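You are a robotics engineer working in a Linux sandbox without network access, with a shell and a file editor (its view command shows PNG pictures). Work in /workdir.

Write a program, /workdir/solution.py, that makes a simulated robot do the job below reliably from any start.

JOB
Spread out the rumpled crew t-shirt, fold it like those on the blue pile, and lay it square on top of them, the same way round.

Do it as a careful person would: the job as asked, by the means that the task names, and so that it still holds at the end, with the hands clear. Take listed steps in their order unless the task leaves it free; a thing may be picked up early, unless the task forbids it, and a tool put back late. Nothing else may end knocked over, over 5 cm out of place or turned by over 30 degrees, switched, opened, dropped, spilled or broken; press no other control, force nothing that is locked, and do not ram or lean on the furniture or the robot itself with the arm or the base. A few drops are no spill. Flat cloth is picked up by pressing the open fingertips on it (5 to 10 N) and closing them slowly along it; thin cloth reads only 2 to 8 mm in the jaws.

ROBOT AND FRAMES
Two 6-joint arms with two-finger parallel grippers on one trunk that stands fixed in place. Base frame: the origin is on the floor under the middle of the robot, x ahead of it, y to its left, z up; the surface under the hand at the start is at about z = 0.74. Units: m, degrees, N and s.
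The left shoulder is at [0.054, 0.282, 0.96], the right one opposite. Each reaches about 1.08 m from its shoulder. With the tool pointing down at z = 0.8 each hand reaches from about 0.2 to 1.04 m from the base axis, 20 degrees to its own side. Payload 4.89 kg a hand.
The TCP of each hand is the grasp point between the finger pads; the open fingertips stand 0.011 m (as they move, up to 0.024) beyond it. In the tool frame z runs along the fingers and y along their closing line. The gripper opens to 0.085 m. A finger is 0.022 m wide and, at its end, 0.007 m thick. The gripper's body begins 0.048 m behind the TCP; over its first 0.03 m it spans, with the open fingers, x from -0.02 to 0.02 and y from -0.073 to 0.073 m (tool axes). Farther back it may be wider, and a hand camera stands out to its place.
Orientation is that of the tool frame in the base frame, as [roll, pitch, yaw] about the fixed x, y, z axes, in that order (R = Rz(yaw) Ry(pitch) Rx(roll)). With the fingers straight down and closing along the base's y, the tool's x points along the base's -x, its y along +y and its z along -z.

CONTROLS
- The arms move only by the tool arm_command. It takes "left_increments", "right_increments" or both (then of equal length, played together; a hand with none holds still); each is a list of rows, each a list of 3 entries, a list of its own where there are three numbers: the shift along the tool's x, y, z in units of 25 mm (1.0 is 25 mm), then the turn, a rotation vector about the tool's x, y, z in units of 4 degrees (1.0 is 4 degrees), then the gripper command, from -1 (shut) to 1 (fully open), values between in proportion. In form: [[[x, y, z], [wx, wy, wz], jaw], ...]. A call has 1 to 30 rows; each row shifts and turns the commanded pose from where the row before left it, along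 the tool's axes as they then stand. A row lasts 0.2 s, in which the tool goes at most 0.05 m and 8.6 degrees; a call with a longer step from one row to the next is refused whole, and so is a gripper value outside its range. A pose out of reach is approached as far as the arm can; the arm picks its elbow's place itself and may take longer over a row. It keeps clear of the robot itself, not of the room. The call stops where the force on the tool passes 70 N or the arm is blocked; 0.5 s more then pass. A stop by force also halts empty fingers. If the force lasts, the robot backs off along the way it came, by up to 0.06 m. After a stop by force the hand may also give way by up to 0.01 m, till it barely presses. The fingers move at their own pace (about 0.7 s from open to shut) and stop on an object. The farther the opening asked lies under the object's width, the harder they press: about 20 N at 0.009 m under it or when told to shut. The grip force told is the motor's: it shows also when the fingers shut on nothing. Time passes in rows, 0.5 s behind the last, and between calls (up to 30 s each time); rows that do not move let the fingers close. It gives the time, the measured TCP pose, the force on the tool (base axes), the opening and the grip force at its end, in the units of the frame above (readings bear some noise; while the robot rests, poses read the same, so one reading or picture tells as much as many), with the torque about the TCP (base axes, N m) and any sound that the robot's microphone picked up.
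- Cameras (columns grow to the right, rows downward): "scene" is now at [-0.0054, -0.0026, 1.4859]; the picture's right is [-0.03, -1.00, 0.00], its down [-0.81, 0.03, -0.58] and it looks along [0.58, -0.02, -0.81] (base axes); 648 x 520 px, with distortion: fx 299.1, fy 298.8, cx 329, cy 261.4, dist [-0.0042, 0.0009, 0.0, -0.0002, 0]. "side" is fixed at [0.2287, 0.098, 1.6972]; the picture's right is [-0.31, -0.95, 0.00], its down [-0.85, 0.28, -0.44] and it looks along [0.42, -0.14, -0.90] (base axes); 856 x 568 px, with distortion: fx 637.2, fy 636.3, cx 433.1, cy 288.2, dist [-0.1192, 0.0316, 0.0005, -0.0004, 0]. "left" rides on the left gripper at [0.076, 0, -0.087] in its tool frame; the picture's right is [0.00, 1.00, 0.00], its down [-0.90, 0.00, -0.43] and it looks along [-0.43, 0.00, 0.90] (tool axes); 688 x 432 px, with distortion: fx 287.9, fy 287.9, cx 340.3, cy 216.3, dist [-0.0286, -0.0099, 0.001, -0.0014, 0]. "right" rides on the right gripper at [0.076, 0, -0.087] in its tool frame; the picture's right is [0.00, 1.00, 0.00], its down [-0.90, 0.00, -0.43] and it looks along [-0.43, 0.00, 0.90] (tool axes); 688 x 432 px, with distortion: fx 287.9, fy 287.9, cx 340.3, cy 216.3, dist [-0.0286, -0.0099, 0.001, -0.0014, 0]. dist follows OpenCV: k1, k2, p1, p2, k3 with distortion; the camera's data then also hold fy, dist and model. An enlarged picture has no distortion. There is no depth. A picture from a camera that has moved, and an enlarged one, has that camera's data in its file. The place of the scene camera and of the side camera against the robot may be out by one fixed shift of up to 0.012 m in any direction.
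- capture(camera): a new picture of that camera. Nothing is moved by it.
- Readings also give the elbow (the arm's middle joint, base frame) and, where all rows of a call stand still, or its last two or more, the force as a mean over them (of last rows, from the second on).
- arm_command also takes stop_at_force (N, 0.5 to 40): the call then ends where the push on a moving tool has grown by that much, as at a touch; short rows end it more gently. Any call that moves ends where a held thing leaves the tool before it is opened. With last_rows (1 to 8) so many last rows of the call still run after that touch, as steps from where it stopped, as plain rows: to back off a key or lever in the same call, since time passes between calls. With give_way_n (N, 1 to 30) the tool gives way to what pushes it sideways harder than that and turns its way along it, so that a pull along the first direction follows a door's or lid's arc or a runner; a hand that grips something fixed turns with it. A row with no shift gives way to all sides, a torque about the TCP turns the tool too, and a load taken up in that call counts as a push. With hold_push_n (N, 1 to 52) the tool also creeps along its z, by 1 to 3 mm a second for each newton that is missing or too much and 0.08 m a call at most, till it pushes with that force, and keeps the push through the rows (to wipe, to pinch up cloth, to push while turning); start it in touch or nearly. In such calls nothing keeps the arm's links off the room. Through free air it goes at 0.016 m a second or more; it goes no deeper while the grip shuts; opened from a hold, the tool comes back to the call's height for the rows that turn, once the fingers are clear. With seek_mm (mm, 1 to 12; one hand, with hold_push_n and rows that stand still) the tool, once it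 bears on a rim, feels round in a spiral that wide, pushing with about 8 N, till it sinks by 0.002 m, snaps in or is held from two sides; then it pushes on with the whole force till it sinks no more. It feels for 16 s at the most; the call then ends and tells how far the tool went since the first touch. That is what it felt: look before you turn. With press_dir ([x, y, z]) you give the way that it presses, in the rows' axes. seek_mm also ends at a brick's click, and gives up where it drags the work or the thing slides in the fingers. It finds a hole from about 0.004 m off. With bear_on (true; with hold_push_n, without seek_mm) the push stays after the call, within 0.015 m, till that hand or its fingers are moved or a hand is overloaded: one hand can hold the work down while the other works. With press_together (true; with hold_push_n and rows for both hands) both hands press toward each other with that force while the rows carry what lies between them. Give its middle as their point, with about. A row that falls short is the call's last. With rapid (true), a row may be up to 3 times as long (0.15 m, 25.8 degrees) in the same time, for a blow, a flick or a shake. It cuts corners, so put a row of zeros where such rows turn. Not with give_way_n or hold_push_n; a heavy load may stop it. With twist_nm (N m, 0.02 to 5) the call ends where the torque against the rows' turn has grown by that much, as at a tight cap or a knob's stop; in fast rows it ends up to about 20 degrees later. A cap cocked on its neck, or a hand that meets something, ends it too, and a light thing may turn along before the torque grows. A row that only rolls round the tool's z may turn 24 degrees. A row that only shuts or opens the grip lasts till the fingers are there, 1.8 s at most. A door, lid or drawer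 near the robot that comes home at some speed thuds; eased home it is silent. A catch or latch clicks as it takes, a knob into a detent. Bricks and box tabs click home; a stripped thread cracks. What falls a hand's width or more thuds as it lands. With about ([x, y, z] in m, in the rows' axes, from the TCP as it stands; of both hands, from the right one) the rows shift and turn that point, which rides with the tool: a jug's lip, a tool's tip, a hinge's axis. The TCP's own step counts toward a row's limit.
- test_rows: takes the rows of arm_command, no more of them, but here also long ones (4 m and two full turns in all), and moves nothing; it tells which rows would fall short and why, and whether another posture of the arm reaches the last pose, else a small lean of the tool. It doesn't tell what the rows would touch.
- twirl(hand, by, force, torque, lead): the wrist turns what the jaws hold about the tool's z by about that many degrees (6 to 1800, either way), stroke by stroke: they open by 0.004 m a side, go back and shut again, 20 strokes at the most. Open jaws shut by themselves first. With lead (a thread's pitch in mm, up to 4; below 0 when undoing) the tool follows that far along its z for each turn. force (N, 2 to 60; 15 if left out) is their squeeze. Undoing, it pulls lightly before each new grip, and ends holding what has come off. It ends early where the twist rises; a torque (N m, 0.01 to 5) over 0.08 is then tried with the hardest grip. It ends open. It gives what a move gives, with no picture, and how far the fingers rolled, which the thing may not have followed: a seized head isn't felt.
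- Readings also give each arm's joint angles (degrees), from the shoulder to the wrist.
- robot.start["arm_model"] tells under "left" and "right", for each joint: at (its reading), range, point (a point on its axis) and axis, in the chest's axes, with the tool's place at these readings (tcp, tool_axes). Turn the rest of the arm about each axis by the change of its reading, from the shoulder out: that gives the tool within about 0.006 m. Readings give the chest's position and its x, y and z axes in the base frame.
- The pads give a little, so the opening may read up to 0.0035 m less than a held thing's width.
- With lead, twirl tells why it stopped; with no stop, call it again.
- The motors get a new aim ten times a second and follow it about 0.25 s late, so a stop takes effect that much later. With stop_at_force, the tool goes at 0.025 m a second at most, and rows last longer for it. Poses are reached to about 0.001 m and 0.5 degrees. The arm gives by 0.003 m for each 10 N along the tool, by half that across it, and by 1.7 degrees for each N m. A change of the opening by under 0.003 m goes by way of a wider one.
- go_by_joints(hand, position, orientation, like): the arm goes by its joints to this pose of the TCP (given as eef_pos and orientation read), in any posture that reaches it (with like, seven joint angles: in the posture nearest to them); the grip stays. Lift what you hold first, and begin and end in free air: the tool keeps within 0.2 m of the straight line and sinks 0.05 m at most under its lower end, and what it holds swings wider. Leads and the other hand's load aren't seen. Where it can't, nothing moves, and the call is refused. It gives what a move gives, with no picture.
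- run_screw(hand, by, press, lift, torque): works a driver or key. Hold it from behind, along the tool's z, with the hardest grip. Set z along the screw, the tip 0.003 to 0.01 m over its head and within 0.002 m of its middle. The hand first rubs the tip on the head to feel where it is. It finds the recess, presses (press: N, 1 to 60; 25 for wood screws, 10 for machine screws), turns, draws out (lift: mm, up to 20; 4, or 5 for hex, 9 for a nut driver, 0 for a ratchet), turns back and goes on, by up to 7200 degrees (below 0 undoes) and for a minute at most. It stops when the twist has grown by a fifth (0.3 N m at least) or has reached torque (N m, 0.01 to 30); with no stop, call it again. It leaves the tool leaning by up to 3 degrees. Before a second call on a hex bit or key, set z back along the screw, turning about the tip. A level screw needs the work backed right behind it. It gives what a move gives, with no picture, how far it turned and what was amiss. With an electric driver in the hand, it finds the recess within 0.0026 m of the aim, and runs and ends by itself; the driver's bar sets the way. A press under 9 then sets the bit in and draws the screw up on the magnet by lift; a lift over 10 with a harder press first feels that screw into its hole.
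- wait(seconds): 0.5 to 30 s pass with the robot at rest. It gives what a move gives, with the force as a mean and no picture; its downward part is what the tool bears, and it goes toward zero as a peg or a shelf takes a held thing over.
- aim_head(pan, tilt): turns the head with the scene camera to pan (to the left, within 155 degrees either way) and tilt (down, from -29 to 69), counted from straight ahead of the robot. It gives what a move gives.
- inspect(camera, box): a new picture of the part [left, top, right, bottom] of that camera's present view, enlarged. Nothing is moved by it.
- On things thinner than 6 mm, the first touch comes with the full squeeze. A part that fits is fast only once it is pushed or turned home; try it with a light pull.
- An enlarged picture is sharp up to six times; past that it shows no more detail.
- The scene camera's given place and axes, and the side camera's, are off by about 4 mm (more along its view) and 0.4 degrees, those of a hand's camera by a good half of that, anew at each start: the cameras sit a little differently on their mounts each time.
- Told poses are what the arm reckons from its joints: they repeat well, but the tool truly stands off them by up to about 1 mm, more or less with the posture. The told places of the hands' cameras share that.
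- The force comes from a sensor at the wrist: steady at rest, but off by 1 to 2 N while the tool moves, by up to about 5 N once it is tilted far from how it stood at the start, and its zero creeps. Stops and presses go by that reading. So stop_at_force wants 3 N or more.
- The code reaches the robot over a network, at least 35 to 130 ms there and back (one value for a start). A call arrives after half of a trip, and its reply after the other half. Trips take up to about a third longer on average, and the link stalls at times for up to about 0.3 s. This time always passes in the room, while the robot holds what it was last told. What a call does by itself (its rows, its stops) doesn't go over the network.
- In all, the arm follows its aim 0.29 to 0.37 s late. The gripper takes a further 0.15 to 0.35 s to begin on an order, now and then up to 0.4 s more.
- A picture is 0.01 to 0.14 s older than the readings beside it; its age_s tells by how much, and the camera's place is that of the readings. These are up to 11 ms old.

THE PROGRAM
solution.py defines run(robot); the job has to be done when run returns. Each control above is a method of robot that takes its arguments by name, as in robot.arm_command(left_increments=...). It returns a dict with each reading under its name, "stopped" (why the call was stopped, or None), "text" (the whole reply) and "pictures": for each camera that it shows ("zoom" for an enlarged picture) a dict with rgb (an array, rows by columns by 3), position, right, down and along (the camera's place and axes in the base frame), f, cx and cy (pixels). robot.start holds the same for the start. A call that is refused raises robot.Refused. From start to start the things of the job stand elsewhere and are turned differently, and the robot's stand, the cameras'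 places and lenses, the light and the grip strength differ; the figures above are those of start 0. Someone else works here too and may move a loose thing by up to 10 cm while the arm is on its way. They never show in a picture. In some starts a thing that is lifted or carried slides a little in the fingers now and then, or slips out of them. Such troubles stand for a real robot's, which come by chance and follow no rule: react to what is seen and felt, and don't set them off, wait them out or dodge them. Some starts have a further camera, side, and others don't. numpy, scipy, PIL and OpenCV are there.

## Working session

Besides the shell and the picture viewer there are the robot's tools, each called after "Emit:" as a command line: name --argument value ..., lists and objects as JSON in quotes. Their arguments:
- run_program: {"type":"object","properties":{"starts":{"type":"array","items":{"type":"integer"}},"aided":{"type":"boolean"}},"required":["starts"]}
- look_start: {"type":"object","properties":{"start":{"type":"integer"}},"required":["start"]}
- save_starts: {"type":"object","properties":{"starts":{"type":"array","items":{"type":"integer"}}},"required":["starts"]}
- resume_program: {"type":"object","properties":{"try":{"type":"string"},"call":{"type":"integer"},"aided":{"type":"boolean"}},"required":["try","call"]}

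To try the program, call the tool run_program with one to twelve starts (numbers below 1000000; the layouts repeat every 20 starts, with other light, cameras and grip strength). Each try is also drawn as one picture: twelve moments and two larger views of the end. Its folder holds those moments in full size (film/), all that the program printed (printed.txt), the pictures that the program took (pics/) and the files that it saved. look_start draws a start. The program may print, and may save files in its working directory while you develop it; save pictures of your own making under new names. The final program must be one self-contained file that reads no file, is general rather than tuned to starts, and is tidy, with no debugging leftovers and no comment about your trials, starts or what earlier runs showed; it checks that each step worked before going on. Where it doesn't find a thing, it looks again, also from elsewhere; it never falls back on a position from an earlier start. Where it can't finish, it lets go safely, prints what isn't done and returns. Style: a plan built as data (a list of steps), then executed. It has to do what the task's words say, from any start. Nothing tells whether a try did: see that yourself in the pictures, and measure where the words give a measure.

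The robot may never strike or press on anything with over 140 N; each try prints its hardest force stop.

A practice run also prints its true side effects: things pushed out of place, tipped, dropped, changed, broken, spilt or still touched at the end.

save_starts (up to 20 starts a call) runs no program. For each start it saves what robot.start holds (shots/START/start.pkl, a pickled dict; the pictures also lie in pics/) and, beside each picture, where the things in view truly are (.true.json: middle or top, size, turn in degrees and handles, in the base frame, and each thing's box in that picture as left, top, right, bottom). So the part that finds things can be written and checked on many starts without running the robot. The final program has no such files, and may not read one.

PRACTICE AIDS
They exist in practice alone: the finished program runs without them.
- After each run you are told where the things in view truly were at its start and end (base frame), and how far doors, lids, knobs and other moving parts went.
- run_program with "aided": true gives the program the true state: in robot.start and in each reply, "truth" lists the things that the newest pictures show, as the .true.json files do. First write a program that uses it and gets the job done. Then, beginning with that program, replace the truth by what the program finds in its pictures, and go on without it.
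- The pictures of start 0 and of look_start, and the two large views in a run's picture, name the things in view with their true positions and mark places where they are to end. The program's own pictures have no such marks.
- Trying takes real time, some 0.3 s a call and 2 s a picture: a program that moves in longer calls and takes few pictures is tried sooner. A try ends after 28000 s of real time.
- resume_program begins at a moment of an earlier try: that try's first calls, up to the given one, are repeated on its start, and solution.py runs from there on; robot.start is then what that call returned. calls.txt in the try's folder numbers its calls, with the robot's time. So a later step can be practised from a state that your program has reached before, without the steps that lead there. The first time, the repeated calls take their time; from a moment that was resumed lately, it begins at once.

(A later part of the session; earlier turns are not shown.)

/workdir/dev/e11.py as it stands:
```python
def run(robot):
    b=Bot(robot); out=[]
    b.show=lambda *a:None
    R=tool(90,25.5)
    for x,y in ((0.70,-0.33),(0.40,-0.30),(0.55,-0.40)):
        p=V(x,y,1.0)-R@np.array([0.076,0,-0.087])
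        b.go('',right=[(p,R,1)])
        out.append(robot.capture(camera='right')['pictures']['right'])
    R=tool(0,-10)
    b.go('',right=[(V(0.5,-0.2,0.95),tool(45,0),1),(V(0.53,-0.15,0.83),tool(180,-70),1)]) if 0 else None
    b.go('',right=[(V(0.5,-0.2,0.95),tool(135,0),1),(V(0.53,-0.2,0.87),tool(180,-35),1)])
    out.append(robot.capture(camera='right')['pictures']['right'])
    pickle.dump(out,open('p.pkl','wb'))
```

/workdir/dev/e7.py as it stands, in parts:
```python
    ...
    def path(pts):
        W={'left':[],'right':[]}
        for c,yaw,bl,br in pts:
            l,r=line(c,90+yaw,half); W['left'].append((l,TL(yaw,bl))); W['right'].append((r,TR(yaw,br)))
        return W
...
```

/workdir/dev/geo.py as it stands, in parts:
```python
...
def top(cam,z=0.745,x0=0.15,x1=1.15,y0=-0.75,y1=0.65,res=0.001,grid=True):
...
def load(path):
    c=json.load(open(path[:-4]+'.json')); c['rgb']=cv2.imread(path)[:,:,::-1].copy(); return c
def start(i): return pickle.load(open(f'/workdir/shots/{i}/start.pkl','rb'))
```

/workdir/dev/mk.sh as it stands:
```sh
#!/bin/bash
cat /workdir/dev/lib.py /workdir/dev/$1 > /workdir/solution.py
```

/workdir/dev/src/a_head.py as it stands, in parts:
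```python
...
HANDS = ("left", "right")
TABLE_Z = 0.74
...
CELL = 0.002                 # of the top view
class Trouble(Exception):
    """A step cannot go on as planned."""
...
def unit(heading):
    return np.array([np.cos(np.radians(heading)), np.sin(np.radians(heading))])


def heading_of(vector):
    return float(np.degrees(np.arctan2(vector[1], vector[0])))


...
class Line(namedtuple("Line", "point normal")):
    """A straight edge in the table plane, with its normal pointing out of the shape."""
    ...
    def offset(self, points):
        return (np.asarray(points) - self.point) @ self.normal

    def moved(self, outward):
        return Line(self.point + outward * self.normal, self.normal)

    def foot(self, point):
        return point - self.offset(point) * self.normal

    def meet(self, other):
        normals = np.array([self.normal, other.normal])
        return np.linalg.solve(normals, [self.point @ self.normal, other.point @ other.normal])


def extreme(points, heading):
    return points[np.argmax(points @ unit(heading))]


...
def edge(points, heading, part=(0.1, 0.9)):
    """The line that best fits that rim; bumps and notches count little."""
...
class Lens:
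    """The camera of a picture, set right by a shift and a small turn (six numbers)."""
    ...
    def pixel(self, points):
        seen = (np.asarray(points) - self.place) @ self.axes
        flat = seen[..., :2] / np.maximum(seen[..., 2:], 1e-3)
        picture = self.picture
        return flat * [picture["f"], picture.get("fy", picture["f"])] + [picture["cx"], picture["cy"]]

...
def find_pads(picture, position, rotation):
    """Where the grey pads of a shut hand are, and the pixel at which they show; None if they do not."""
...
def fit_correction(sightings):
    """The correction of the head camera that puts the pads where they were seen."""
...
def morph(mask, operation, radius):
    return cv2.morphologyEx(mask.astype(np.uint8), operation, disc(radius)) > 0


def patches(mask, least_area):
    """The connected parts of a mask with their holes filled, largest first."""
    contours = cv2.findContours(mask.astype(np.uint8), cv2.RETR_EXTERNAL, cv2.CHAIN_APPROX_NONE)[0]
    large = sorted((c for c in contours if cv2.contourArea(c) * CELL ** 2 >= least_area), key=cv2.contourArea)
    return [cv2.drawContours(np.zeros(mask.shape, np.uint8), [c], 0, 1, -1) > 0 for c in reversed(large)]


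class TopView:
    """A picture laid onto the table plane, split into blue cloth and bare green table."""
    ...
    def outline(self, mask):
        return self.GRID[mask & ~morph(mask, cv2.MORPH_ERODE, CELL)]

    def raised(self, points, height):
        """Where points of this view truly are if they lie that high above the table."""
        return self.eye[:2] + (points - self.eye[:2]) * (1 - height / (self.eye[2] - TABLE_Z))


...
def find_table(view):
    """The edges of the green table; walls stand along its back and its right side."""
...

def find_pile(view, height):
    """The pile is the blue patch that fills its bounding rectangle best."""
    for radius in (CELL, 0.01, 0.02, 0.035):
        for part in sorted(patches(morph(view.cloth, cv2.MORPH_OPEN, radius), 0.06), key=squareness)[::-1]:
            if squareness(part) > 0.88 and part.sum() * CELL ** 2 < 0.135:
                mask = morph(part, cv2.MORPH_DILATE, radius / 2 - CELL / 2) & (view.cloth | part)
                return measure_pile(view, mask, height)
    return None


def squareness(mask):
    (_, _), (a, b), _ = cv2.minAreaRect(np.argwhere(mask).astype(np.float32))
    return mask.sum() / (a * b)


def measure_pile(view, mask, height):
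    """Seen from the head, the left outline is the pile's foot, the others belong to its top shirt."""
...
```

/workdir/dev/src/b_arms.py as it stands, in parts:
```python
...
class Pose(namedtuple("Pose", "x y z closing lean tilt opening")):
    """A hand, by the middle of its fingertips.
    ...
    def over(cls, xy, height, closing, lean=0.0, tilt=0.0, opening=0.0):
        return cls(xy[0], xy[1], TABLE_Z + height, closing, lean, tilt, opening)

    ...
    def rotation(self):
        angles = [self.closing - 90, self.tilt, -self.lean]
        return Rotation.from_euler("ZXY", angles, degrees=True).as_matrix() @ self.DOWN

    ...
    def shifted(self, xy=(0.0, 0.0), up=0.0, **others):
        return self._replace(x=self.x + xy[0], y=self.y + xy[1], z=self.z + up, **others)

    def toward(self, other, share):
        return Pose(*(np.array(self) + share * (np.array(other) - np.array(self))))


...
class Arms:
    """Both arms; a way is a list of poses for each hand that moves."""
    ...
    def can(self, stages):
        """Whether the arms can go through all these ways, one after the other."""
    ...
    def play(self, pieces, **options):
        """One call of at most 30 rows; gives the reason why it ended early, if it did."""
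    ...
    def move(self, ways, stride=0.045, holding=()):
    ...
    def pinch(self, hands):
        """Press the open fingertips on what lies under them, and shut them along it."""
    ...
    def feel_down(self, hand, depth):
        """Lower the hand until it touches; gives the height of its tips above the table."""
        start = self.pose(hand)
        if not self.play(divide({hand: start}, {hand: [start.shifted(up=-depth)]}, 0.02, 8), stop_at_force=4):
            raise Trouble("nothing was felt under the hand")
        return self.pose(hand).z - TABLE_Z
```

View /workdir/v/a.png

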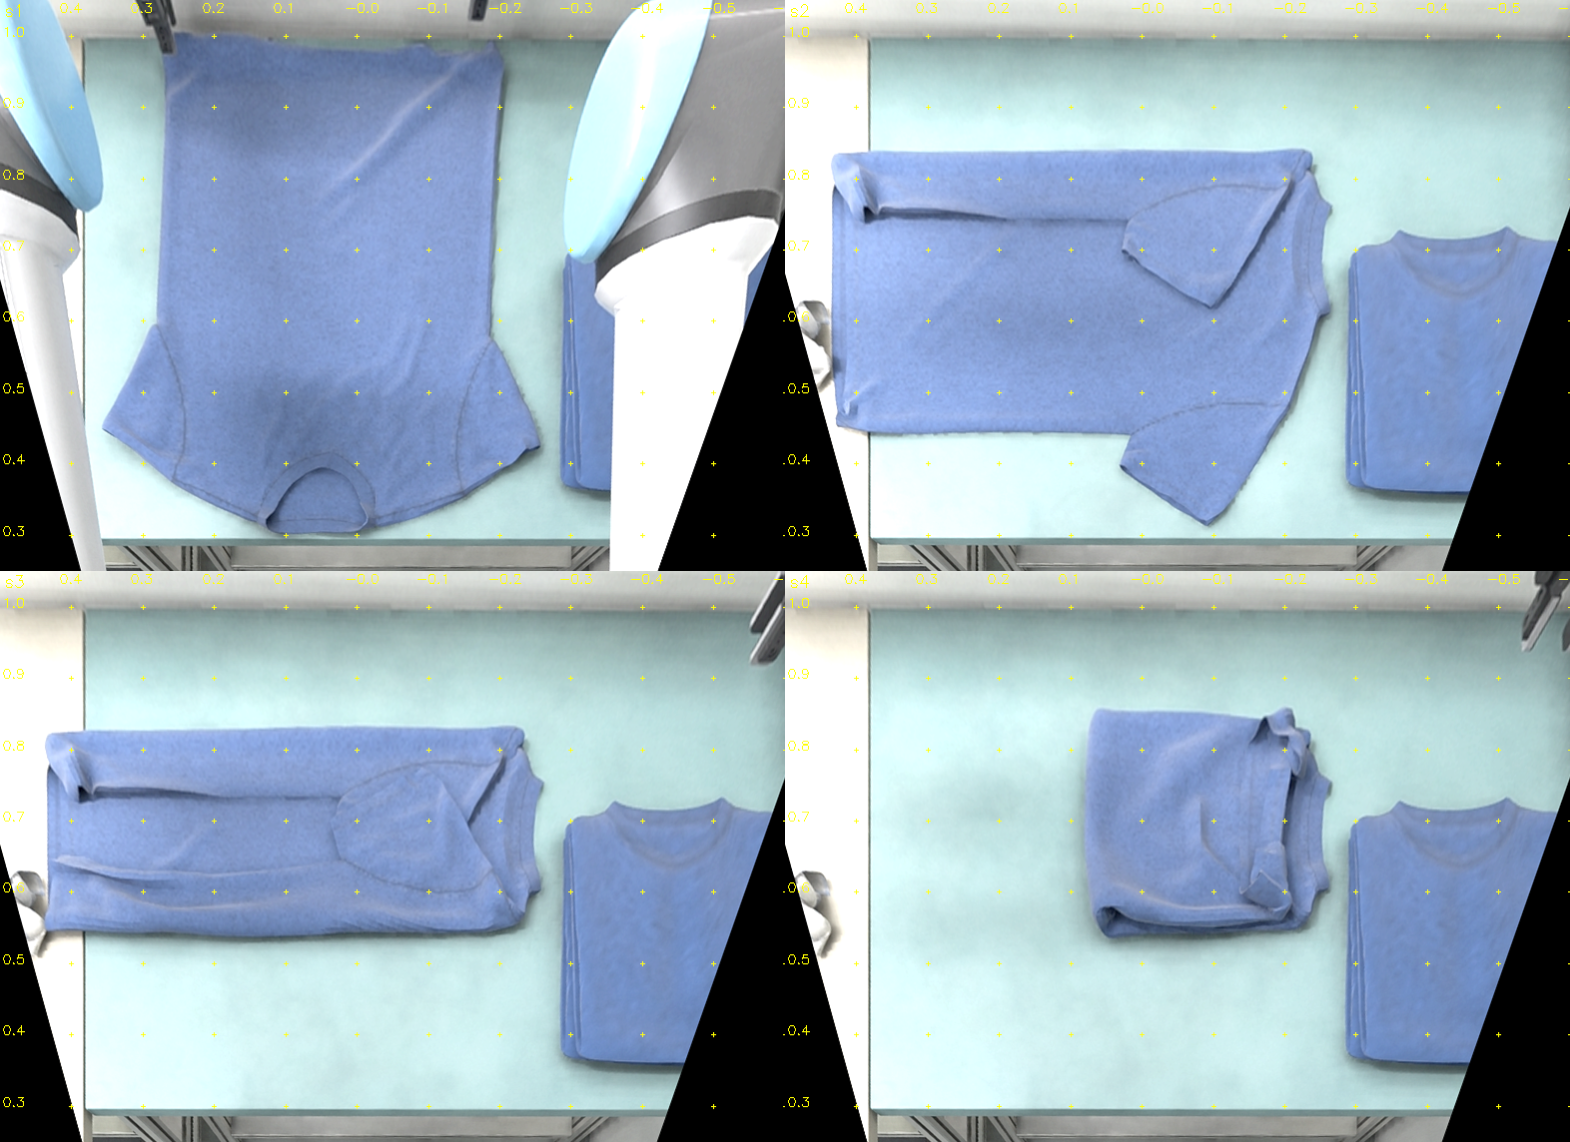

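```bash
cd /workdir; cat > /tmp/m.py <<'E'
import sys,pickle; sys.path.insert(0,'/workdir/dev'); 
from geo import *
ims=[]
for i in range(20):
    s=start(i); t=s.get('truth')
    cam=s['pictures']['scene']
    im=cv2.convertScaleAbs(top(cam,x0=0.25,x1=1.1,y0=-0.65,y1=0.45,res=0.0028,z=0.745,grid=False),alpha=1.4)
    cv2.putText(im,str(i),(5,20),0,0.7,(0,255,255),2); ims.append(im)
cv2.imwrite('/workdir/v/a.png',np.vstack([np.hstack(ims[k:k+4]) for k in range(0,20,4)]))
E
python /tmp/m.py
```

```text
(no output)
```

View /workdir/v/a.png

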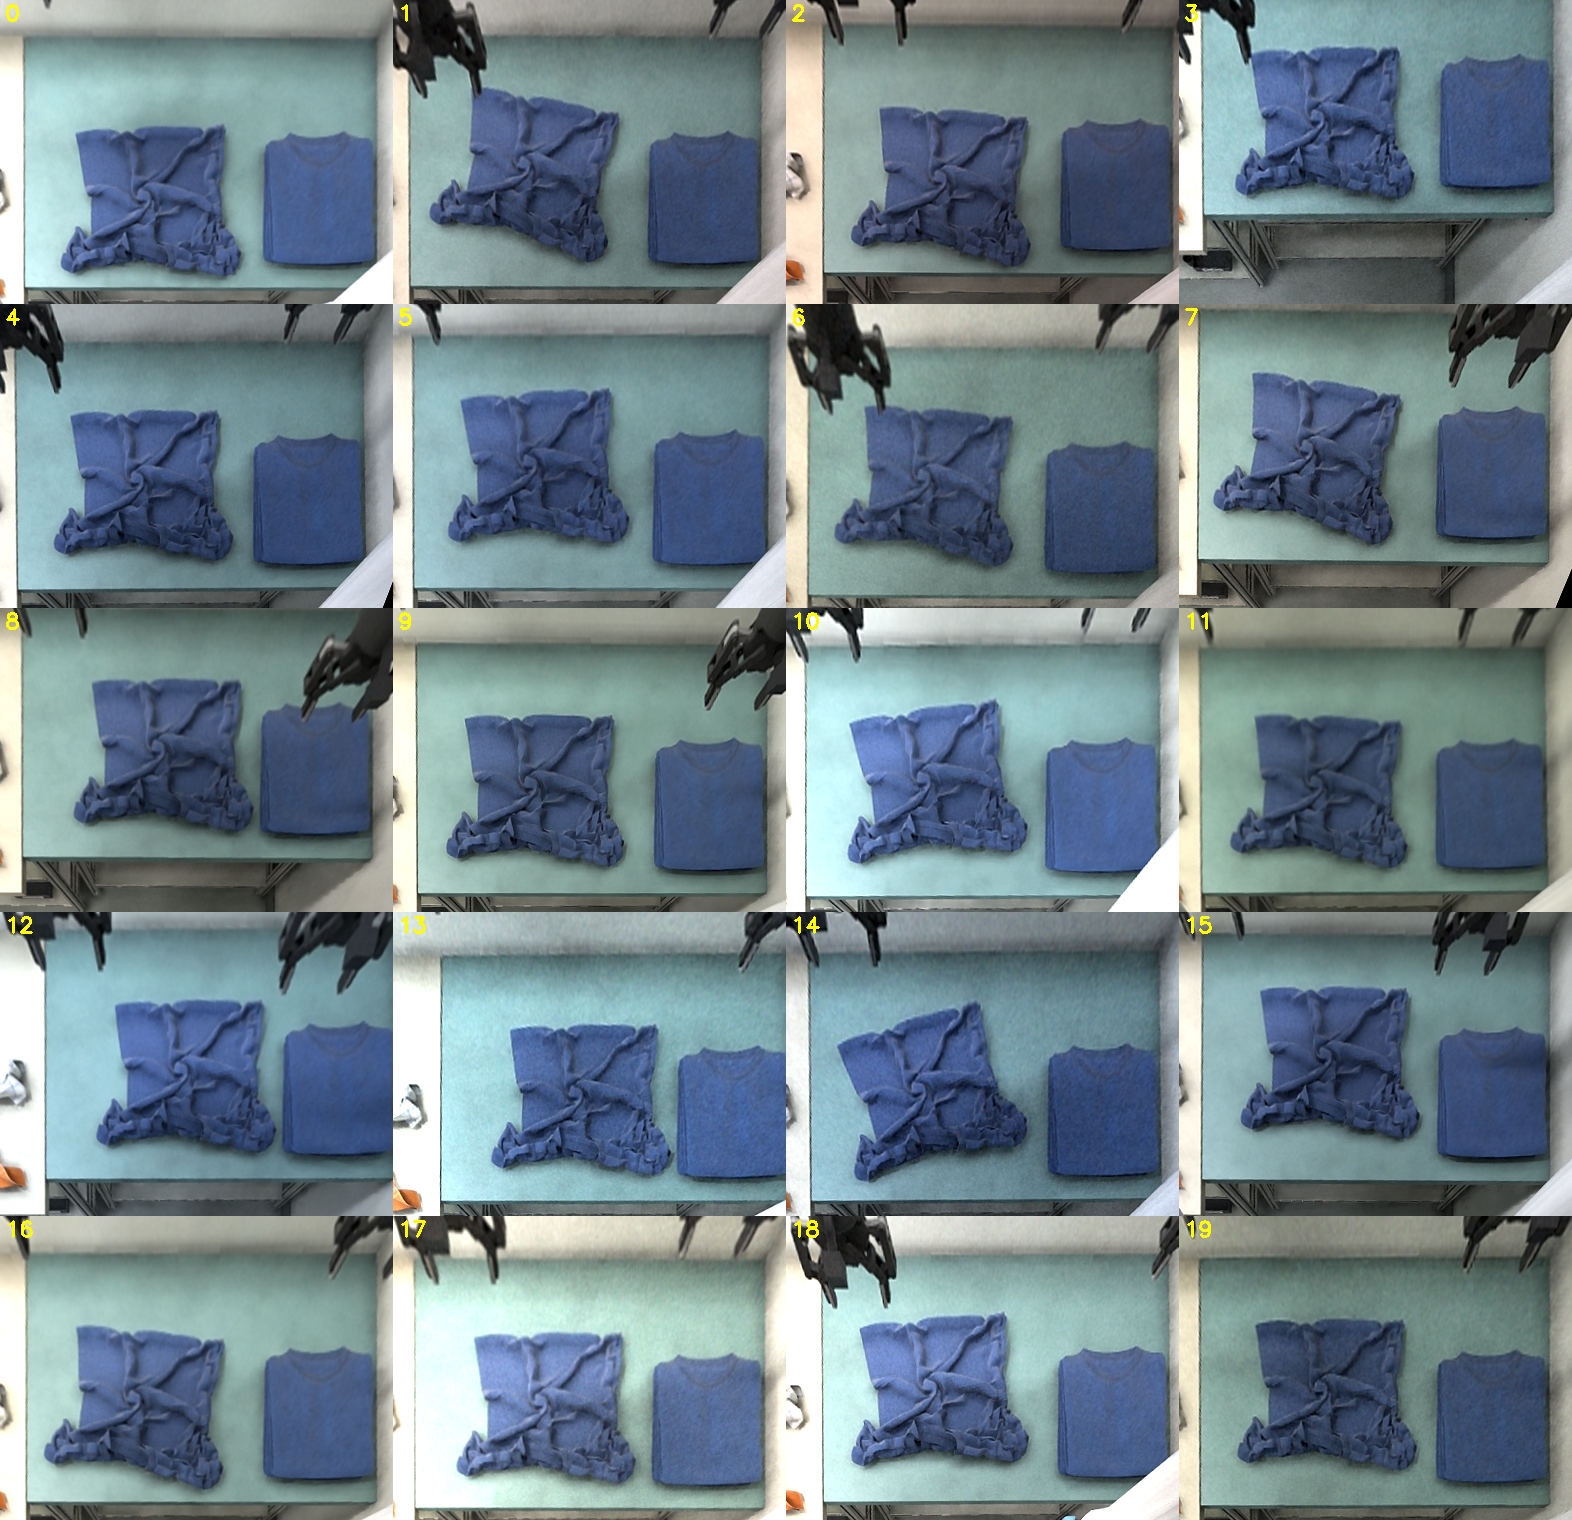

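```bash
cd /workdir/dev/src; python - <<'E'
s=open('a_head.py').read()
i=s.index('def find_pile'); j=s.index('def squareness')
s=s[:i]+'''def find_pile(view, height, near=None):
    """The pile is the blue patch that fills its bounding rectangle best; None if there is no such."""
    for radius in (CELL, 0.01, 0.02, 0.035):
        for part in sorted(patches(morph(view.cloth, cv2.MORPH_OPEN, radius), 0.06), key=squareness)[::-1]:
            astray = near is not None and np.linalg.norm(view.GRID[part].mean(0) - near) > 0.16
            if squareness(part) > 0.88 and part.sum() * CELL ** 2 < 0.135 and not astray:
                mask = morph(part, cv2.MORPH_DILATE, radius / 2 - CELL / 2) & (view.cloth | part)
                return measure_pile(view, mask, height)
    return None


def follow_pile(view, pile):
    """The pile as it lies now; it stays where it was unless bare table shows in its place."""
    if (view.bare & morph(pile.mask, cv2.MORPH_ERODE, 0.006)).sum() * CELL ** 2 < 0.0005:
        return pile
    found = find_pile(view, pile.height, pile.centre)
    if found and abs(found.length - pile.length) < 0.015 and abs(found.width - pile.width) < 0.015:
        return found
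    span = int(0.12 / CELL)
    around = morph(pile.mask, cv2.MORPH_DILATE, 0.01) & ~pile.mask
    pattern = around.astype(np.float32) - 3 * pile.mask.astype(np.float32)
    fit = cv2.matchTemplate(np.pad(view.bare.astype(np.float32), span), pattern, cv2.TM_CCORR)
    cells = np.array(np.unravel_index(fit.argmax(), fit.shape)) - span
    return pile._replace(centre=pile.centre + cells * CELL, mask=np.roll(pile.mask, cells, (0, 1)))


'''+s[j:]
open('a_head.py','w').write(s)
E
cat > c_scene.py <<'E'


# ---------------------------------------------------------------- keeping track of the table

PARKED = {"left": Pose(0.62, 0.42, 1.08, 90, 0, 0, 0.0), "right": Pose(0.60, -0.36, 1.08, 90, 0, 0, 0.0)}
UNDER_SHELF = 0.98           # the highest that the fingertips go over the back of the table
HEAD_AIMS = ((-5, 52), (-15, 45), (10, 45), (-5, 62), (-5, 38))


def gateway(hand, pose):
    """The pose through which a hand comes from its parking place to this one, and goes back."""
    return PARKED[hand].toward(pose, 0.25)._replace(z=UNDER_SHELF, opening=pose.opening)


class Scene:
    """What the head camera has last shown of the table, the pile and the shirt."""

    def __init__(self, robot, arms):
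        self.robot, self.arms = robot, arms
        self.correction = np.zeros(6)
        self.head = self.box = self.view = self.table = self.pile = self.mask = self.shirt = None

    def zoom(self, box):
        height, width = self.head.picture["rgb"].shape[:2]
        box = np.clip(np.round(box), 0, [width, height] * 2).astype(int).tolist()
        return self.robot.inspect(camera="scene", box=box)["pictures"]["zoom"]

    def glance(self):
        return TopView(Lens(self.zoom(self.box), self.correction))

    def survey(self):
        """Find the table and the pile, calibrate the head camera, and feel how high the pile is."""
        self.arms.move({hand: [PARKED[hand]] for hand in HANDS})
        for pan, tilt in HEAD_AIMS:
            self.robot.aim_head(pan=pan, tilt=tilt)
            self.head = Lens(self.robot.capture(camera="scene")["pictures"]["scene"])
            try:
                table = find_table(TopView(self.head))
                corners = self.head.pixel([[x, y, TABLE_Z] for x in (table.front - 0.03, table.back + 0.03)
                                           for y in (table.right - 0.02, table.left + 0.13)])
                self.box = np.r_[corners.min(0), corners.max(0)]
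                picture = self.zoom(self.box)
                self.pile = find_pile(TopView(Lens(picture)), 0.04)
            except Trouble:
                continue
            if self.pile:
                break
        else:
            raise Trouble("the table with the pile was not found")
        self.calibrate()
        above = Pose.over(self.pile.centre + [0.0, 0.06], 0.11, 90)
        self.arms.move({"left": [gateway("left", PARKED["left"]), PARKED["left"]], "right": [above]})
        height = self.arms.feel_down("right", 0.11)
        view = TopView(Lens(picture, self.correction))
        self.table = find_table(view)
        self.pile = find_pile(view, height) or self.pile

    def calibrate(self):
        """Show the finger pads to the head camera at the near and the far side of the table."""
        sightings = []
        for x in (0.47, 0.80):
            poses = {}
            for hand, y in zip(HANDS, (0.25, -0.25)):
                sight = np.array([x, y, TABLE_Z + 0.14]) - self.head.place
                steepness = heading_of([np.hypot(*sight[:2]), -sight[2]])
                poses[hand] = [Pose.over((x, y), 0.12, heading_of(sight) + 90, -max(0, steepness - 35))]
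            self.arms.move(poses)
            for pose in self.arms.poses().values():
                middle = self.head.pixel(pose[:3])
                picture = self.zoom(np.r_[middle - [40, 32], middle + [40, 32]])
                found = find_pads(picture, pose.tcp, pose.rotation)
                if found:
                    sightings.append((picture, *found))
        self.correction = fit_correction(sightings)

    def park(self):
        ways = {}
        for hand, pose in self.arms.poses().items():
            if np.linalg.norm(pose.tcp - PARKED[hand].tcp) > 0.01:
                clear = pose._replace(z=max(pose.z, TABLE_Z + 0.11))
                ways[hand] = [clear, gateway(hand, clear), PARKED[hand]]
        if ways:
            self.arms.move(ways)

    def look(self):
        """Take the hands out of the view, and find the pile and the shirt anew."""
        self.park()
        for _ in range(3):
            self.view = self.glance()
            self.pile = follow_pile(self.view, self.pile)
            loose = self.view.cloth & ~morph(self.pile.mask, cv2.MORPH_DILATE, 0.004)
            found = patches(morph(loose, cv2.MORPH_OPEN, 0.004), 0.02)
            self.mask = found[0] if found else np.zeros_like(loose)
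            self.shirt = self.view.outline(self.mask)
            if found:
                break

    def is_unchanged(self):
        """Whether the table is still covered wherever the shirt lay, the fingers' work aside."""
        uncovered = self.glance().bare & self.mask
        for pose in self.arms.poses().values():
            uncovered &= np.linalg.norm(TopView.GRID - pose.xy, axis=-1) > 0.09
        return morph(uncovered, cv2.MORPH_OPEN, 0.004).sum() * CELL ** 2 < 0.001
E
cat > d_steps.py <<'E'


# ---------------------------------------------------------------- actions

class Move(namedtuple("Move", "ways stride holding", defaults=(0.045, ()))):
    def perform(self, scene):
        scene.arms.move(self.ways, self.stride, self.holding)


class Pinch(namedtuple("Pinch", "hands")):
    def perform(self, scene):
        scene.arms.pinch(self.hands)


class Release(namedtuple("Release", "opening")):
    def perform(self, scene):
        scene.arms.play({hand: [pose._replace(opening=self.opening)] for hand, pose in scene.arms.poses().items()})


class Shifted(Trouble):
    """The shirt does not lie where it was seen."""


class Confirm:
    def perform(self, scene):
        if not scene.is_unchanged():
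            raise Shifted("the shirt has been moved")


def drawn_back(pose, distance):
    back = -distance * pose.rotation[:, 2]
    return pose.shifted(back, up=back[2])


def hover(pose):
    return drawn_back(pose, 0.04).shifted(up=0.035)


def touch(spots, holding=()):
    """From hovering over the spots to holding the cloth there."""
    ways = {hand: [drawn_back(pose, 0.004).shifted(up=0.007)] for hand, pose in spots.items()}
    return [Move(ways, 0.035, holding), Pinch(tuple(spots))]


def pick_up(spots):
    """From the parking places to holding the cloth at the spots."""
    ways = {hand: [gateway(hand, pose), hover(pose).shifted(up=0.03), hover(pose)] for hand, pose in spots.items()}
    return [Move(ways), Confirm(), *touch(spots), Confirm()]


def put_down(ends, opening, sweep):
    """Open where the hands have ended, and slip out from under the cloth."""
    ways = {hand: [pose.shifted(sweep, up=up, opening=opening) for up in (0.02, 0.1)] for hand, pose in ends.items()}
    return [Release(opening), Move(ways, 0.04)]


def last(ways):
    return {hand: way[-1] for hand, way in ways.items()}


def arc(start, end, height, count=12):
    """The way of a flap that is turned over."""
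    times = np.arange(1, count + 1) / count
    shares = (times + 0.5 - 0.5 * np.cos(np.pi * times)) / 2
    return [start.toward(end, share).shifted(up=height * np.sin(np.pi * time)) for time, share in zip(times, shares)]


def forward_tilt(pose, angle):
    """A hand that closes along x, tilted to point away from the robot and high enough for that."""
    return pose._replace(tilt=angle * np.sign(unit(pose.closing)[0]), z=pose.z + 0.001 * max(0, angle - 30))


# ---------------------------------------------------------------- spreading

HEM_SPAN = 0.41              # between the hands, for the hem to be straight but not stretched
HEM_BAND = 0.027             # the band curls, so it is gripped this far in


def hem_corners(shirt):
    """The two corners that lie away from the robot, and the heading in which they do."""
    heading = 0.0
    for _ in range(3):
        left, right = extreme(shirt, heading + 45), extreme(shirt, heading - 45)
        heading = heading_of(left - right) - 90
    return left, right, heading


def grip_hem(scene):
    left, right, heading = hem_corners(scene.shirt)
    back, across = -HEM_BAND * unit(heading), 0.02 * unit(heading + 90)
    for turn, lean in ((0, 0), (15, 15), (25, 30), (45, 30)):
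        yield pick_up({"left": Pose.over(left + back - across, 0, heading + turn, lean, opening=0.045),
                       "right": Pose.over(right + back + across, 0, heading + 180 - turn, lean, opening=0.045)})


def lay_flat(scene):
    """Let the shirt hang in front of the table, and draw it on over the edge, which smooths it."""
    table = scene.table
    middle = (scene.pile.left + table.left + 0.05) / 2

    def both(depth, height, tilt=0):
        return [forward_tilt(Pose.over((table.front + depth, middle + side * HEM_SPAN / 2), height, closing), tilt)
                for side, closing in ((1, 0), (-1, 180))]

    lifted = [pose.shifted(up=0.06) for pose in scene.arms.poses().values()]
    hanging = [lifted, both(0.30, 0.34), both(0.12, 0.66), both(-0.03, 0.66), both(-0.03, 0.34), both(0.06, 0.11)]
    for lack in np.arange(0, 0.15, 0.02):
        for tilt in (30, 45, 60):
            depth = table.back - table.front - 0.05 - lack
            drawing = [both(0.2, 0.04), both(depth - 0.1, 0.03, tilt), both(depth, 0.02, tilt)]
            if lack > 0.03:
                drawing += [both(depth, 0.02 + 2.2 * lack, tilt), both(depth, 0.02, tilt)]
            ways = [dict(zip(HANDS, map(list, zip(*part)))) for part in (hanging, drawing)]
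            yield [Move(ways[0], 0.045, HANDS), Move(ways[1], 0.04, HANDS), *put_down(last(ways[1]), 0.03, (0.005, 0))]


Body = namedtuple("Body", "middle width length")


def measure_body(shirt):
    """The middle line of the spread shirt, from the straight sides between its sleeves and its hem."""
    heading = 0.0
    for _ in range(2):
        left, right = edge(shirt, heading + 90, (0.12, 0.5)), edge(shirt, heading - 90, (0.5, 0.88))
        heading = heading_of(left.normal - right.normal) - 90
    middle = Line((left.point + right.point) / 2, unit(heading + 90))
    return Body(middle, middle.offset(left.point) - middle.offset(right.point), np.ptp(shirt @ unit(heading)))


def is_spread(scene):
    body = measure_body(scene.shirt)
    area = scene.mask.sum() * CELL ** 2
    return body.width > HEM_SPAN and body.length > 1.5 * scene.pile.length and area > 0.95 * body.width * body.length


# ---------------------------------------------------------------- folding the sides

def grip_first_crease(scene):
    """The shoulder and the hem, half the pile's width to the left of the shirt's middle."""
    crease = measure_body(scene.shirt).middle.moved(scene.pile.width / 2 + 0.011)
    heading = crease.heading - 90
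    crossing = scene.shirt[abs(crease.offset(scene.shirt)) < 0.006]
    near, far = crease.foot(extreme(crossing, heading + 180)), crease.foot(extreme(crossing, heading))
    shoulder = Pose.over(near + 0.015 * unit(heading), 0, heading + 90, opening=0.04)
    aside = shoulder.shifted((0.06, -0.15), up=0.08, closing=105, opening=0.0)
    for closing, lean in ((90, 28), (-72, -40), (-72, -50), (-72, -60), (-72, -68)):
        hem = Pose.over(far - 0.036 * unit(heading), 0, heading + closing, lean, opening=0.04)
        waiting = PARKED["left"].toward(hem, 0.6)._replace(y=PARKED["left"].y, z=TABLE_Z + 0.16, opening=hem.opening)
        scene.span = np.linalg.norm(hem.xy - shoulder.xy) + 0.014
        yield [Move({"left": [gateway("left", hem), waiting],
                     "right": [gateway("right", shoulder), hover(shoulder).shifted(up=0.03), hover(shoulder)]}),
               Confirm(), *touch({"right": shoulder}), Confirm(),
               Move({"right": [shoulder.shifted((0.01, 0), up=0.05, opening=0.0), aside]}, 0.03, ("right",)),
               Move({"left": [hover(hem)]}, 0.045, ("right",)), *touch({"left": hem}, ("right",))]


def turn_over(scene):
    """Hung by the crease, the side falls behind the shirt; that is then laid across the table, face down."""
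    table, held = scene.table, scene.arms.poses()
    half = scene.span / 2
    middle = scene.pile.left + 0.065 + half
    crease = min(table.front + 0.52, 0.96) - table.front
    closing = 180 if held["left"].closing > 0 else 0

    def both(depth, height, yaw=0, tilt=0):
        centre, arm = np.array([table.front + depth, middle]), half * unit(90 + yaw)
        return [forward_tilt(Pose.over(centre + arm, height, closing + yaw, held["left"].lean * yaw / -110), tilt),
                forward_tilt(Pose.over(centre - arm, height, 180 + yaw), tilt)]

    lifted = [held["left"].shifted((-0.01, 0), up=0.06), held["right"]]
    turning = [lifted, both(0.32, 0.16, -62), both(0.25, 0.26, -40), both(0.18, 0.36, -20), both(0.12, 0.48),
               both(-0.01, 0.48)]
    for tilt in (0, 15, 30, 45):
        laying = [both(-0.01, 0.39), both(0.10, 0.36), both(crease - 0.08, 0.047, 0, tilt),
                  both(crease - 0.01, 0.014 + tilt / 5000, 0, tilt)]
        ways = [dict(zip(HANDS, map(list, zip(*part)))) for part in (turning, laying)]
        yield [Move(ways[0], 0.04, HANDS), Move(ways[1], 0.03, HANDS), *put_down(last(ways[1]), 0.025, (0.02, 0))]


Strip = namedtuple("Strip", "far near hem collar")


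def measure_strip(scene):
    """The shirt as it lies across the table, its hem to the left and a crease at the far side."""
    far = edge(scene.view.raised(scene.shirt, 0.013), 0, (0.15, 0.9))
    far = edge(scene.view.raised(scene.shirt, 0.013), far.heading, (0.15, 0.9)).moved(CELL / 2)
    near = edge(scene.shirt, far.heading + 180, (0.08, 0.5))
    hem = edge(scene.shirt, far.heading + 90, (0.15, 0.7))
    collar = extreme(scene.view.raised(scene.shirt, 0.015), far.heading - 90)
    return Strip(far, near, hem, collar)


def has_first_side_folded(scene):
    strip = measure_strip(scene)
    parallel = abs((strip.near.heading - strip.far.heading) % 360 - 180) < 5
    return parallel and 0.05 < -strip.far.offset(strip.near.point) - scene.pile.width < 0.14


def fold_second_side(scene):
    """The near side goes over by its hem corner and its sleeve, as far as makes the pile's width."""
    strip = measure_strip(scene)
    away, heading = strip.far.normal, strip.far.heading
    corner = strip.near.moved(-0.01).meet(strip.hem.moved(-0.025))
    upper = scene.shirt[strip.hem.offset(scene.shirt) < -0.35]
    outer = upper[upper @ away < (upper @ away).min() + 0.006].mean(0)
    sleeve = outer + max(0.008, scene.table.front + 0.024 - outer[0]) * away
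    mirror = strip.far.moved(-scene.pile.width - 0.009)
    spots = {hand: Pose.over(spot, 0, heading + 180, opening=0.04) for hand, spot in zip(HANDS, (corner, sleeve))}
    ways = {}
    for hand, spot in spots.items():
        way = -2 * mirror.offset(spot.xy)
        start = spot.shifted(up=0.002, opening=0.0)
        ways[hand] = arc(start, start.shifted(way * away, up=0.014), 0.37 * way)
    yield [*pick_up(spots), Move(ways, 0.035, HANDS), *put_down(last(ways), 0.022, 0.025 * away)]


def has_both_sides_folded(scene):
    strip = measure_strip(scene)
    return abs(np.ptp(scene.view.raised(scene.shirt, 0.01) @ strip.far.normal) - scene.pile.width) < 0.035


# ---------------------------------------------------------------- halving and stacking

def fold_hem_up(scene):
    """The hem goes over toward the shoulders, as far as makes the pile's length."""
    strip = measure_strip(scene)
    heading, down = strip.far.heading, unit(strip.far.heading + 90)
    grips = strip.hem.moved(-0.023)
    far, near = strip.far.moved(-0.004).meet(grips), strip.near.moved(-0.007).meet(grips)
    mirror = Line(strip.collar, down).moved(scene.pile.length + 0.045)
    for first, final in ((0, -25), (0, -35), (-15, -45), (-25, -55), (-35, -65)):
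        spots = {"left": Pose.over(far, 0, heading + 180, first * 0, opening=0.05),
                 "right": Pose.over(near, 0, heading, -35, opening=0.05)}
        ways = {}
        for hand, spot in spots.items():
            start = spot.shifted(up=0.002, opening=0.0)
            inward = (-0.007 if hand == "left" else 0.007) * strip.far.normal
            end = start.shifted(inward - 2 * mirror.offset(spot.xy) * down, up=0.022)
            ways[hand] = arc(start, end, 0.2)
        turn = -first
        ways["left"] = [pose._replace(lean=final * (k + 1) / 12, tilt=-turn * (k + 1) / 12)
                        for k, pose in enumerate(ways["left"])]
        yield [*pick_up(spots), Move(ways, 0.035, HANDS), *put_down(last(ways), 0.03, -0.02 * down)]


Packet = namedtuple("Packet", "spine near far collar")


def measure_packet(scene):
    """The folded shirt on the table; it bulges at its spine, which lies to the left."""
    spine = edge(scene.view.raised(scene.shirt, 0.02), 90, (0.15, 0.85))
    near = edge(scene.view.raised(scene.shirt, 0.004), spine.heading + 90, (0.1, 0.6))
    far = edge(scene.view.raised(scene.shirt, 0.035), spine.heading - 90, (0.4, 0.9))
    return Packet(spine, near, far, extreme(scene.view.raised(scene.shirt, 0.015), spine.heading + 180))


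def is_halved(scene):
    packet = measure_packet(scene)
    return abs(-packet.spine.offset(packet.collar) - scene.pile.length) < 0.04 and squareness(scene.mask) > 0.8


def grip_spine(scene):
    packet = measure_packet(scene)
    grips, heading = packet.spine.moved(-0.013), packet.spine.heading
    near, far = packet.near.moved(-0.022).meet(grips), packet.far.moved(-0.022).meet(grips)
    for lean in (-25, -35, -45, -55):
        yield pick_up({"left": Pose.over(near, 0, heading, 20, -15, 0.06),
                       "right": Pose.over(far, 0, heading + 180, lean, 3, 0.06)})


def over_pile(scene, place, height, yaw, tilts, leans=(20, -25)):
    held = scene.arms.poses()
    arm = np.linalg.norm(held["left"].xy - held["right"].xy) / 2 * unit(180 + yaw)
    return [Pose.over(place + arm, height, 90 + yaw, leans[0], tilts[0]),
            Pose.over(place - arm, height, 270 + yaw, leans[1], tilts[1])]


def lift_packet(scene):
    """Hung by its spine, the packet is turned so that the shirt's front faces the robot."""
    held = scene.arms.poses()
    start = (held["left"].xy + held["right"].xy) / 2
    yaw, leans = held["left"].closing - 90, (20, held["right"].lean)
    x = min(scene.pile.centre[0] + 0.08, 0.70)
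    lifting = [over_pile(scene, start + (0, -0.04), 0.10, yaw, (-15, 3), leans),
               over_pile(scene, start + (-0.02, -0.14), 0.26, yaw, (-12, 3), leans),
               over_pile(scene, np.array([x, start[1] - 0.2]), 0.40, -15, (-5, 0)),
               over_pile(scene, np.array([x, scene.pile.centre[1] + 0.17]), 0.42, -50, (15, -10))]
    yield [Move(dict(zip(HANDS, map(list, zip(*lifting)))), 0.03, HANDS)]


def lay_on_pile(scene):
    """The collar touches down at the far end of the pile, and the spine is drawn to its near end."""
    pile = scene.pile = follow_pile(scene.glance(), scene.pile)
    along, yaw = unit(pile.heading), pile.heading - 90

    def both(depth, height, tilts, sideways=0.0):
        place = pile.centre + (depth - pile.length / 2) * along + (0, sideways)
        return over_pile(scene, place, pile.height + height, yaw, tilts)

    for tilt, short in ((55, 0), (65, 0), (70, 0.02), (70, 0.04), (70, 0.06), (70, 0.08)):
        laying = [both(0.27, 0.38, (45, -25), 0.04), both(0.365 - short, 0.37, (tilt, -30)),
                  both(0.365 - short, 0.33, (tilt, -30)), both(0.335 - short, 0.275, (tilt - 5, -30)),
                  both(0.075, 0.045, (30, -10)), both(0.023, 0.03, (20, 3))]
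        ways = dict(zip(HANDS, map(list, zip(*laying))))
        ends = last(ways)
        leave = {"left": [ends["left"].shifted(-0.02 * along, up=up, opening=0.035) for up in (0.02, 0.1)],
                 "right": [ends["right"].shifted(-0.015 * along, up=up, tilt=10, opening=0.035) for up in (0.02, 0.1)]}
        yield [Move(ways, 0.025, HANDS), Release(0.035), Move(leave, 0.04)]


def is_stacked(scene):
    return scene.mask.sum() * CELL ** 2 < 0.02


# ---------------------------------------------------------------- the plan

Step = namedtuple("Step", "name stages is_done")

PLAN = [
    Step("spread the shirt out", (grip_hem, lay_flat), is_spread),
    Step("fold the first side", (grip_first_crease, turn_over), has_first_side_folded),
    Step("fold the second side", (fold_second_side,), has_both_sides_folded),
    Step("fold the hem up", (fold_hem_up,), is_halved),
    Step("lay the shirt on the pile", (grip_spine, lift_packet, lay_on_pile), is_stacked),
]


def carry_out(stage, scene):
    """A stage offers lists of actions, the gentlest first; the first that the arms can reach is done."""
    for actions in stage(scene):
        if scene.arms.can([action.ways for action in actions if isinstance(action, Move)]):
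            for action in actions:
                action.perform(scene)
            return
    raise Trouble("the shirt is out of the arms' reach")


def run(robot):
    scene = Scene(robot, Arms(robot))
    scene.survey()
    scene.look()
    for step in PLAN:
        for attempt in range(3):
            try:
                for stage in step.stages:
                    carry_out(stage, scene)
                break
            except Shifted:
                Release(0.04).perform(scene)
                scene.look()
        scene.look()
        if not step.is_done(scene):
            print("not done:", step.name)
E
cat > z_debug.py <<'E'


# ================================================================ debug tail
import pickle, time, traceback
np.set_printoptions(precision=3, suppress=True, linewidth=200)
_t0 = time.time()
def LOG(*a):
    with open("log.txt", "a") as f:
        print(*a, file=f)

class Spy:
    def __init__(s, robot):
        s.r = robot; s.start = robot.start; s.Refused = robot.Refused; s.n = 0; s.last = robot.start; s.truth = None
    def __getattr__(s, name):
        f = getattr(s.r, name)
        def call(**kw):
            s.n += 1
            try:
                st = f(**kw)
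            except s.Refused as e:
                LOG(s.n, name, "REFUSED", e); raise
            if st.get("truth"): s.truth = st["truth"]
            if name == "test_rows":
                if "every row is in reach" not in st["text"]: LOG(s.n, "   test:", st["text"][:330].replace("\n", " "))
            elif name in ("arm_command", "wait"):
                s.last = st
                n = len(kw.get("left_increments") or kw.get("right_increments") or [])
                extra = [f"{k}={v}" for k, v in st.items() if "out of reach" in k or "sound" in k or "heard" in k]
                LOG(s.n, f"[{st['clock']:.1f}|{time.time()-_t0:.0f}] n={n}", *[f"{h[0].upper()} {np.array(st[h+'_eef_pos'])} F={np.round(st[h+'_contact_force'],1)} w={st[h+'_grip_width']*1000:.1f}" for h in HANDS], st["stopped"] or "", *extra)
            return st
        return call

_looks = [0]
_glance = Scene.glance
def glance(self):
    pic = self.zoom(self.box); view = TopView(Lens(pic, self.correction)); _looks[0] += 1
    pickle.dump(dict(pic=pic, k=self.correction, truth=self.robot.truth, table=self.table and tuple(self.table), pile=self.pile and tuple(self.pile), n=self.robot.n,
                     poses={h: tuple(p) for h, p in self.arms.poses().items()}), open(f"look{_looks[0]:02d}.pkl", "wb"))
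    LOG(self.robot.n, "glance", _looks[0])
    return view
Scene.glance = glance
_carry = carry_out
def carry_out(stage, scene):
    LOG("==", stage.__name__, "from call", scene.robot.n)
    return _carry(stage, scene)
_run = run
def run(robot):
    spy = Spy(robot)
    try:
        _run(spy)
    except Exception as e:
        LOG(traceback.format_exc()); print("EXC", repr(e)[:200])
        try: robot.inspect(camera="scene", box=[100, 80, 580, 460]); robot.capture(camera="side")
        except Exception: pass
E
cat > ../build.sh <<'E'
#!/bin/bash
cd /workdir/dev/src
cat a_head.py b_arms.py c_scene.py d_steps.py > /workdir/dev/prog.py
cat /workdir/dev/prog.py "$@" > /workdir/solution.py
python -m pyflakes /workdir/dev/prog.py 2>/dev/null; python -c "import ast;ast.parse(open('/workdir/solution.py').read())"
E
chmod +x ../build.sh; ../build.sh z_debug.py; cat ../kin.py
```

```text
import numpy as np, pickle
from scipy.spatial.transform import Rotation as Rot
from scipy.optimize import least_squares
AM=pickle.load(open('/workdir/shots/0/start.pkl','rb'))['arm_model']
C=np.array([0,0,0.96])
def fk(h,q):
    m=AM[h]; R=np.eye(3); t=np.zeros(3); pts=[]
    for i in range(7):
        p=np.array(m['point'][i]); a=np.array(m['axis'][i])
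        pts.append(R@p+t+C)
        if i==2: continue
        Q=Rot.from_rotvec(a/np.linalg.norm(a)*np.radians(q[i]-m['at'][i])).as_matrix()
        t=R@(p-Q@p)+t; R=R@Q
    return R@np.array(m['tcp'])+t+C, R@np.array(m['tool_axes']).T, np.array(pts)
def ik(h,p,R,q0=None):
    m=AM[h]; q0=np.array(m['at'] if q0 is None else q0,float); rg=np.array(m['range'],float); rg[2]=[-1,1]
    def f(q):
        a,B,_=fk(h,q); return np.r_[(a-p)*10,Rot.from_matrix(B@R.T).as_rotvec()]
    r=least_squares(f,np.clip(q0,rg[:,0]+1e-3,rg[:,1]-1e-3),bounds=(rg[:,0],rg[:,1]),x_scale=50)
    return r.x,np.linalg.norm(r.fun[:3])/10,np.degrees(np.linalg.norm(r.fun[3:]))
if __name__=='__main__':
    from lib import *
    for h,p,R in [('right',[0.36,-0.52,0.82],down()),('right',[0.66,-0.54,0.82],down()),('right',[0.5,-0.52,1.15],down()),('right',[0.36,-0.54,1.15],down()),('right',[0.36,-0.54,1.15],rx(-25)@down()),('right',[0.66,-0.54,.82],rx(-25)@down()),('left',[0.66,-0.29,0.82],down()),('left',[0.72,-0.32,1.15],rx(-30)@down())]:
        q,e,a=ik(h,np.array(p),R); print(h,p,q,round(e,4),round(a,1)); print(fk(h,q)[2][[1,3,4,5,6]].round(3).tolist())
```

```bash
cd /workdir/dev; cat > /tmp/t4.py <<'E'
import sys,pickle,types; sys.path.insert(0,'/workdir/dev')
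from prog import *
from geo import load
np.set_printoptions(precision=3,suppress=True,linewidth=200)
k=pickle.load(open('/workdir/runs/013_start0/k.pkl','rb')); d=pickle.load(open('/workdir/runs/013_start0/cal.pkl','rb'))
sc=Scene(None,None); sc.correction=k
v=TopView(Lens(d['zoom'],k)); sc.table=find_table(v); sc.pile=find_pile(v,0.039); print(sc.table, sc.pile[:5], sc.pile.left)
sc.park=lambda:None
def see(pic):
    sc.glance=lambda:TopView(Lens(pic,k)); sc.look()
def show(stage):
    a=next(stage(sc)); print('==',stage.__name__)
    for x in a:
        if isinstance(x,Move): print('  ',*[f'{h[0]} {np.array(w[-1])}' for h,w in x.ways.items()])
see(d['zoom']); show(grip_hem)
see(load('../runs/004_start0/pics/018_zoom.png')); print(measure_body(sc.shirt),sc.mask.sum()*4e-6,is_spread(sc)); show(grip_first_crease); print(sc.span)
see(load('../runs/007_start0/pics/046_zoom.png')); print(measure_strip(sc),has_first_side_folded(sc)); show(fold_second_side)
see(load('../runs/008_start0/pics/057_zoom.png')); print(measure_strip(sc),has_both_sides_folded(sc)); show(fold_hem_up)
see(load('../runs/008_start0/pics/072_zoom.png')); print(measure_packet(sc),is_halved(sc)); show(grip_spine)
for i in (0,1,3,4,6,8,11,12,13,14,17,18):
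    d=pickle.load(open(f'/workdir/runs/013_start{i}/cal.pkl','rb')); k=pickle.load(open(f'/workdir/runs/013_start{i}/k.pkl','rb'))
    t=d['truth']; t=t['things'] if isinstance(t,dict) else t
    c=[x for x in t if x['name'].startswith('folded')][0]['centre']
    p=find_pile(TopView(Lens(d['zoom'],k)),0.039); print(i,p.centre-c[:2],np.array(p[1:4]), np.array(find_table(TopView(Lens(d['full'])))))
E
python /tmp/t4.py
```

```text
Table(front=np.float64(0.3010016429474196), back=np.float64(0.9956106749781418), left=np.float64(0.388000000000001), right=np.float64(-0.5939999999999999)) (array([ 0.531, -0.419]), -0.26180204379475924, np.float64(0.3650426068712383), np.float64(0.28024473703415015), 0.039) -0.2781149556966568
== grip_hem
   l [0.696 0.219 0.815 2.834 0.    0.    0.045] r [  0.714  -0.145   0.815 182.834   0.      0.      0.045]
   l [0.696 0.219 0.751 2.834 0.    0.    0.045] r [  0.714  -0.145   0.751 182.834   0.      0.      0.045]
Body(middle=Line(point=array([0.783, 0.048]), normal=array([0.041, 0.999])), width=np.float64(0.4586587653844675), length=np.float64(0.6932391573631269)) 0.316924 True
== grip_first_crease
   l [ 0.827  0.42   0.9   88.6   16.8    0.     0.04 ] r [ 0.363  0.217  0.815 87.667  0.     0.     0.04 ]
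   r [ 0.363  0.217  0.751 87.667  0.     0.     0.04 ]
   r [  0.423   0.067   0.82  105.      0.      0.      0.   ]
   l [ 0.945  0.193  0.81  87.667 28.     0.     0.04 ]
   l [ 0.962  0.192  0.751 87.667 28.     0.     0.04 ]
0.6155179577627691
Strip(far=Line(point=array([0.821, 0.113]), normal=array([1.   , 0.009])), near=Line(point=array([0.447, 0.238]), normal=array([-1.   , -0.013])), hem=Line(point=array([0.612, 0.438]), normal=array([-0.01,  1.  ])), collar=array([ 0.746, -0.245])) True
== fold_second_side
   l [  0.455   0.411   0.815 180.514   0.      0.      0.04 ] r [  0.33   -0.082   0.815 180.514   0.      0.      0.04 ]
   l [  0.455   0.411   0.751 180.514   0.      0.      0.04 ] r [  0.33   -0.082   0.751 180.514   0.      0.      0.04 ]
   l [  0.603   0.412   0.756 180.514   0.      0.      0.   ] r [  0.736  -0.078   0.756 180.514   0.      0.      0.   ]
   l [  0.628   0.412   0.856 180.514   0.      0.      0.022] r [  0.761  -0.078   0.856 180.514   0.      0.      0.022]
Strip(far=Line(point=array([0.812, 0.117]), normal=array([1.   , 0.015])), near=Line(point=array([0.545, 0.242]), normal=array([-1.   ,  0.025])), hem=Line(point=array([0.7  , 0.438]), normal=array([0.004, 1.   ])), collar=array([ 0.739, -0.241])) True
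== fold_hem_up
   l [  0.803   0.414   0.815 180.87    0.      0.      0.05 ] r [  0.556   0.393   0.808   0.87  -35.      0.      0.05 ]
   l [  0.803   0.414   0.751 180.87    0.      0.      0.05 ] r [  0.556   0.413   0.75    0.87  -35.      0.      0.05 ]
   l [  0.804  -0.074   0.764 180.87  -25.      0.      0.   ] r [  0.571  -0.082   0.764   0.87  -35.      0.      0.   ]
   l [  0.804  -0.094   0.864 180.87  -25.      0.      0.03 ] r [  0.571  -0.102   0.864   0.87  -35.      0.      0.03 ]
Packet(spine=Line(point=array([0.677, 0.082]), normal=array([-0.013,  1.   ])), near=Line(point=array([ 0.544, -0.033]), normal=array([-0.998, -0.056])), far=Line(point=array([ 0.809, -0.027]), normal=array([ 1.   , -0.023])), collar=array([ 0.739, -0.245])) True
== grip_spine
   l [  0.547   0.077   0.811  90.747  20.    -15.      0.06 ] r [  0.772   0.072   0.811 270.747 -25.      3.      0.06 ]
   l [  0.559   0.068   0.751  90.747  20.    -15.      0.06 ] r [  0.787   0.071   0.751 270.747 -25.      3.      0.06 ]
0 [-0.001 -0.   ] [-0.262  0.365  0.28 ] [ 0.301  1.003  0.384 -0.606]
1 [-0.  0.] [-0.644  0.368  0.281] [ 0.306  1.011  0.405 -0.586]
3 [-0.002  0.001] [-0.532  0.373  0.28 ] [ 0.509  1.21   0.388 -0.598]
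4 [-0.001  0.001] [-0.437  0.365  0.28 ] [ 0.31   1.005  0.406 -0.576]
6 [-0.002  0.   ] [-0.734  0.367  0.28 ] [ 0.292  0.986  0.388 -0.594]
8 [-0.002  0.001] [-0.65   0.369  0.28 ] [ 0.409  1.108  0.389 -0.596]
11 [-0.001  0.001] [-0.457  0.365  0.279] [ 0.312  0.998  0.391 -0.582]
12 [-0.001  0.   ] [-0.521  0.366  0.28 ] [ 0.36   1.061  0.326 -0.662]
13 [-0.    -0.001] [-0.403  0.367  0.282] [ 0.298  0.991  0.318 -0.668]
14 [-0.     0.001] [-0.432  0.367  0.28 ] [ 0.3    0.998  0.386 -0.602]
17 [-0.    -0.001] [-0.485  0.369  0.281] [ 0.289  0.987  0.391 -0.592]
18 [-0.    -0.001] [-0.521  0.367  0.281] [ 0.309  0.999  0.35  -0.626]
```

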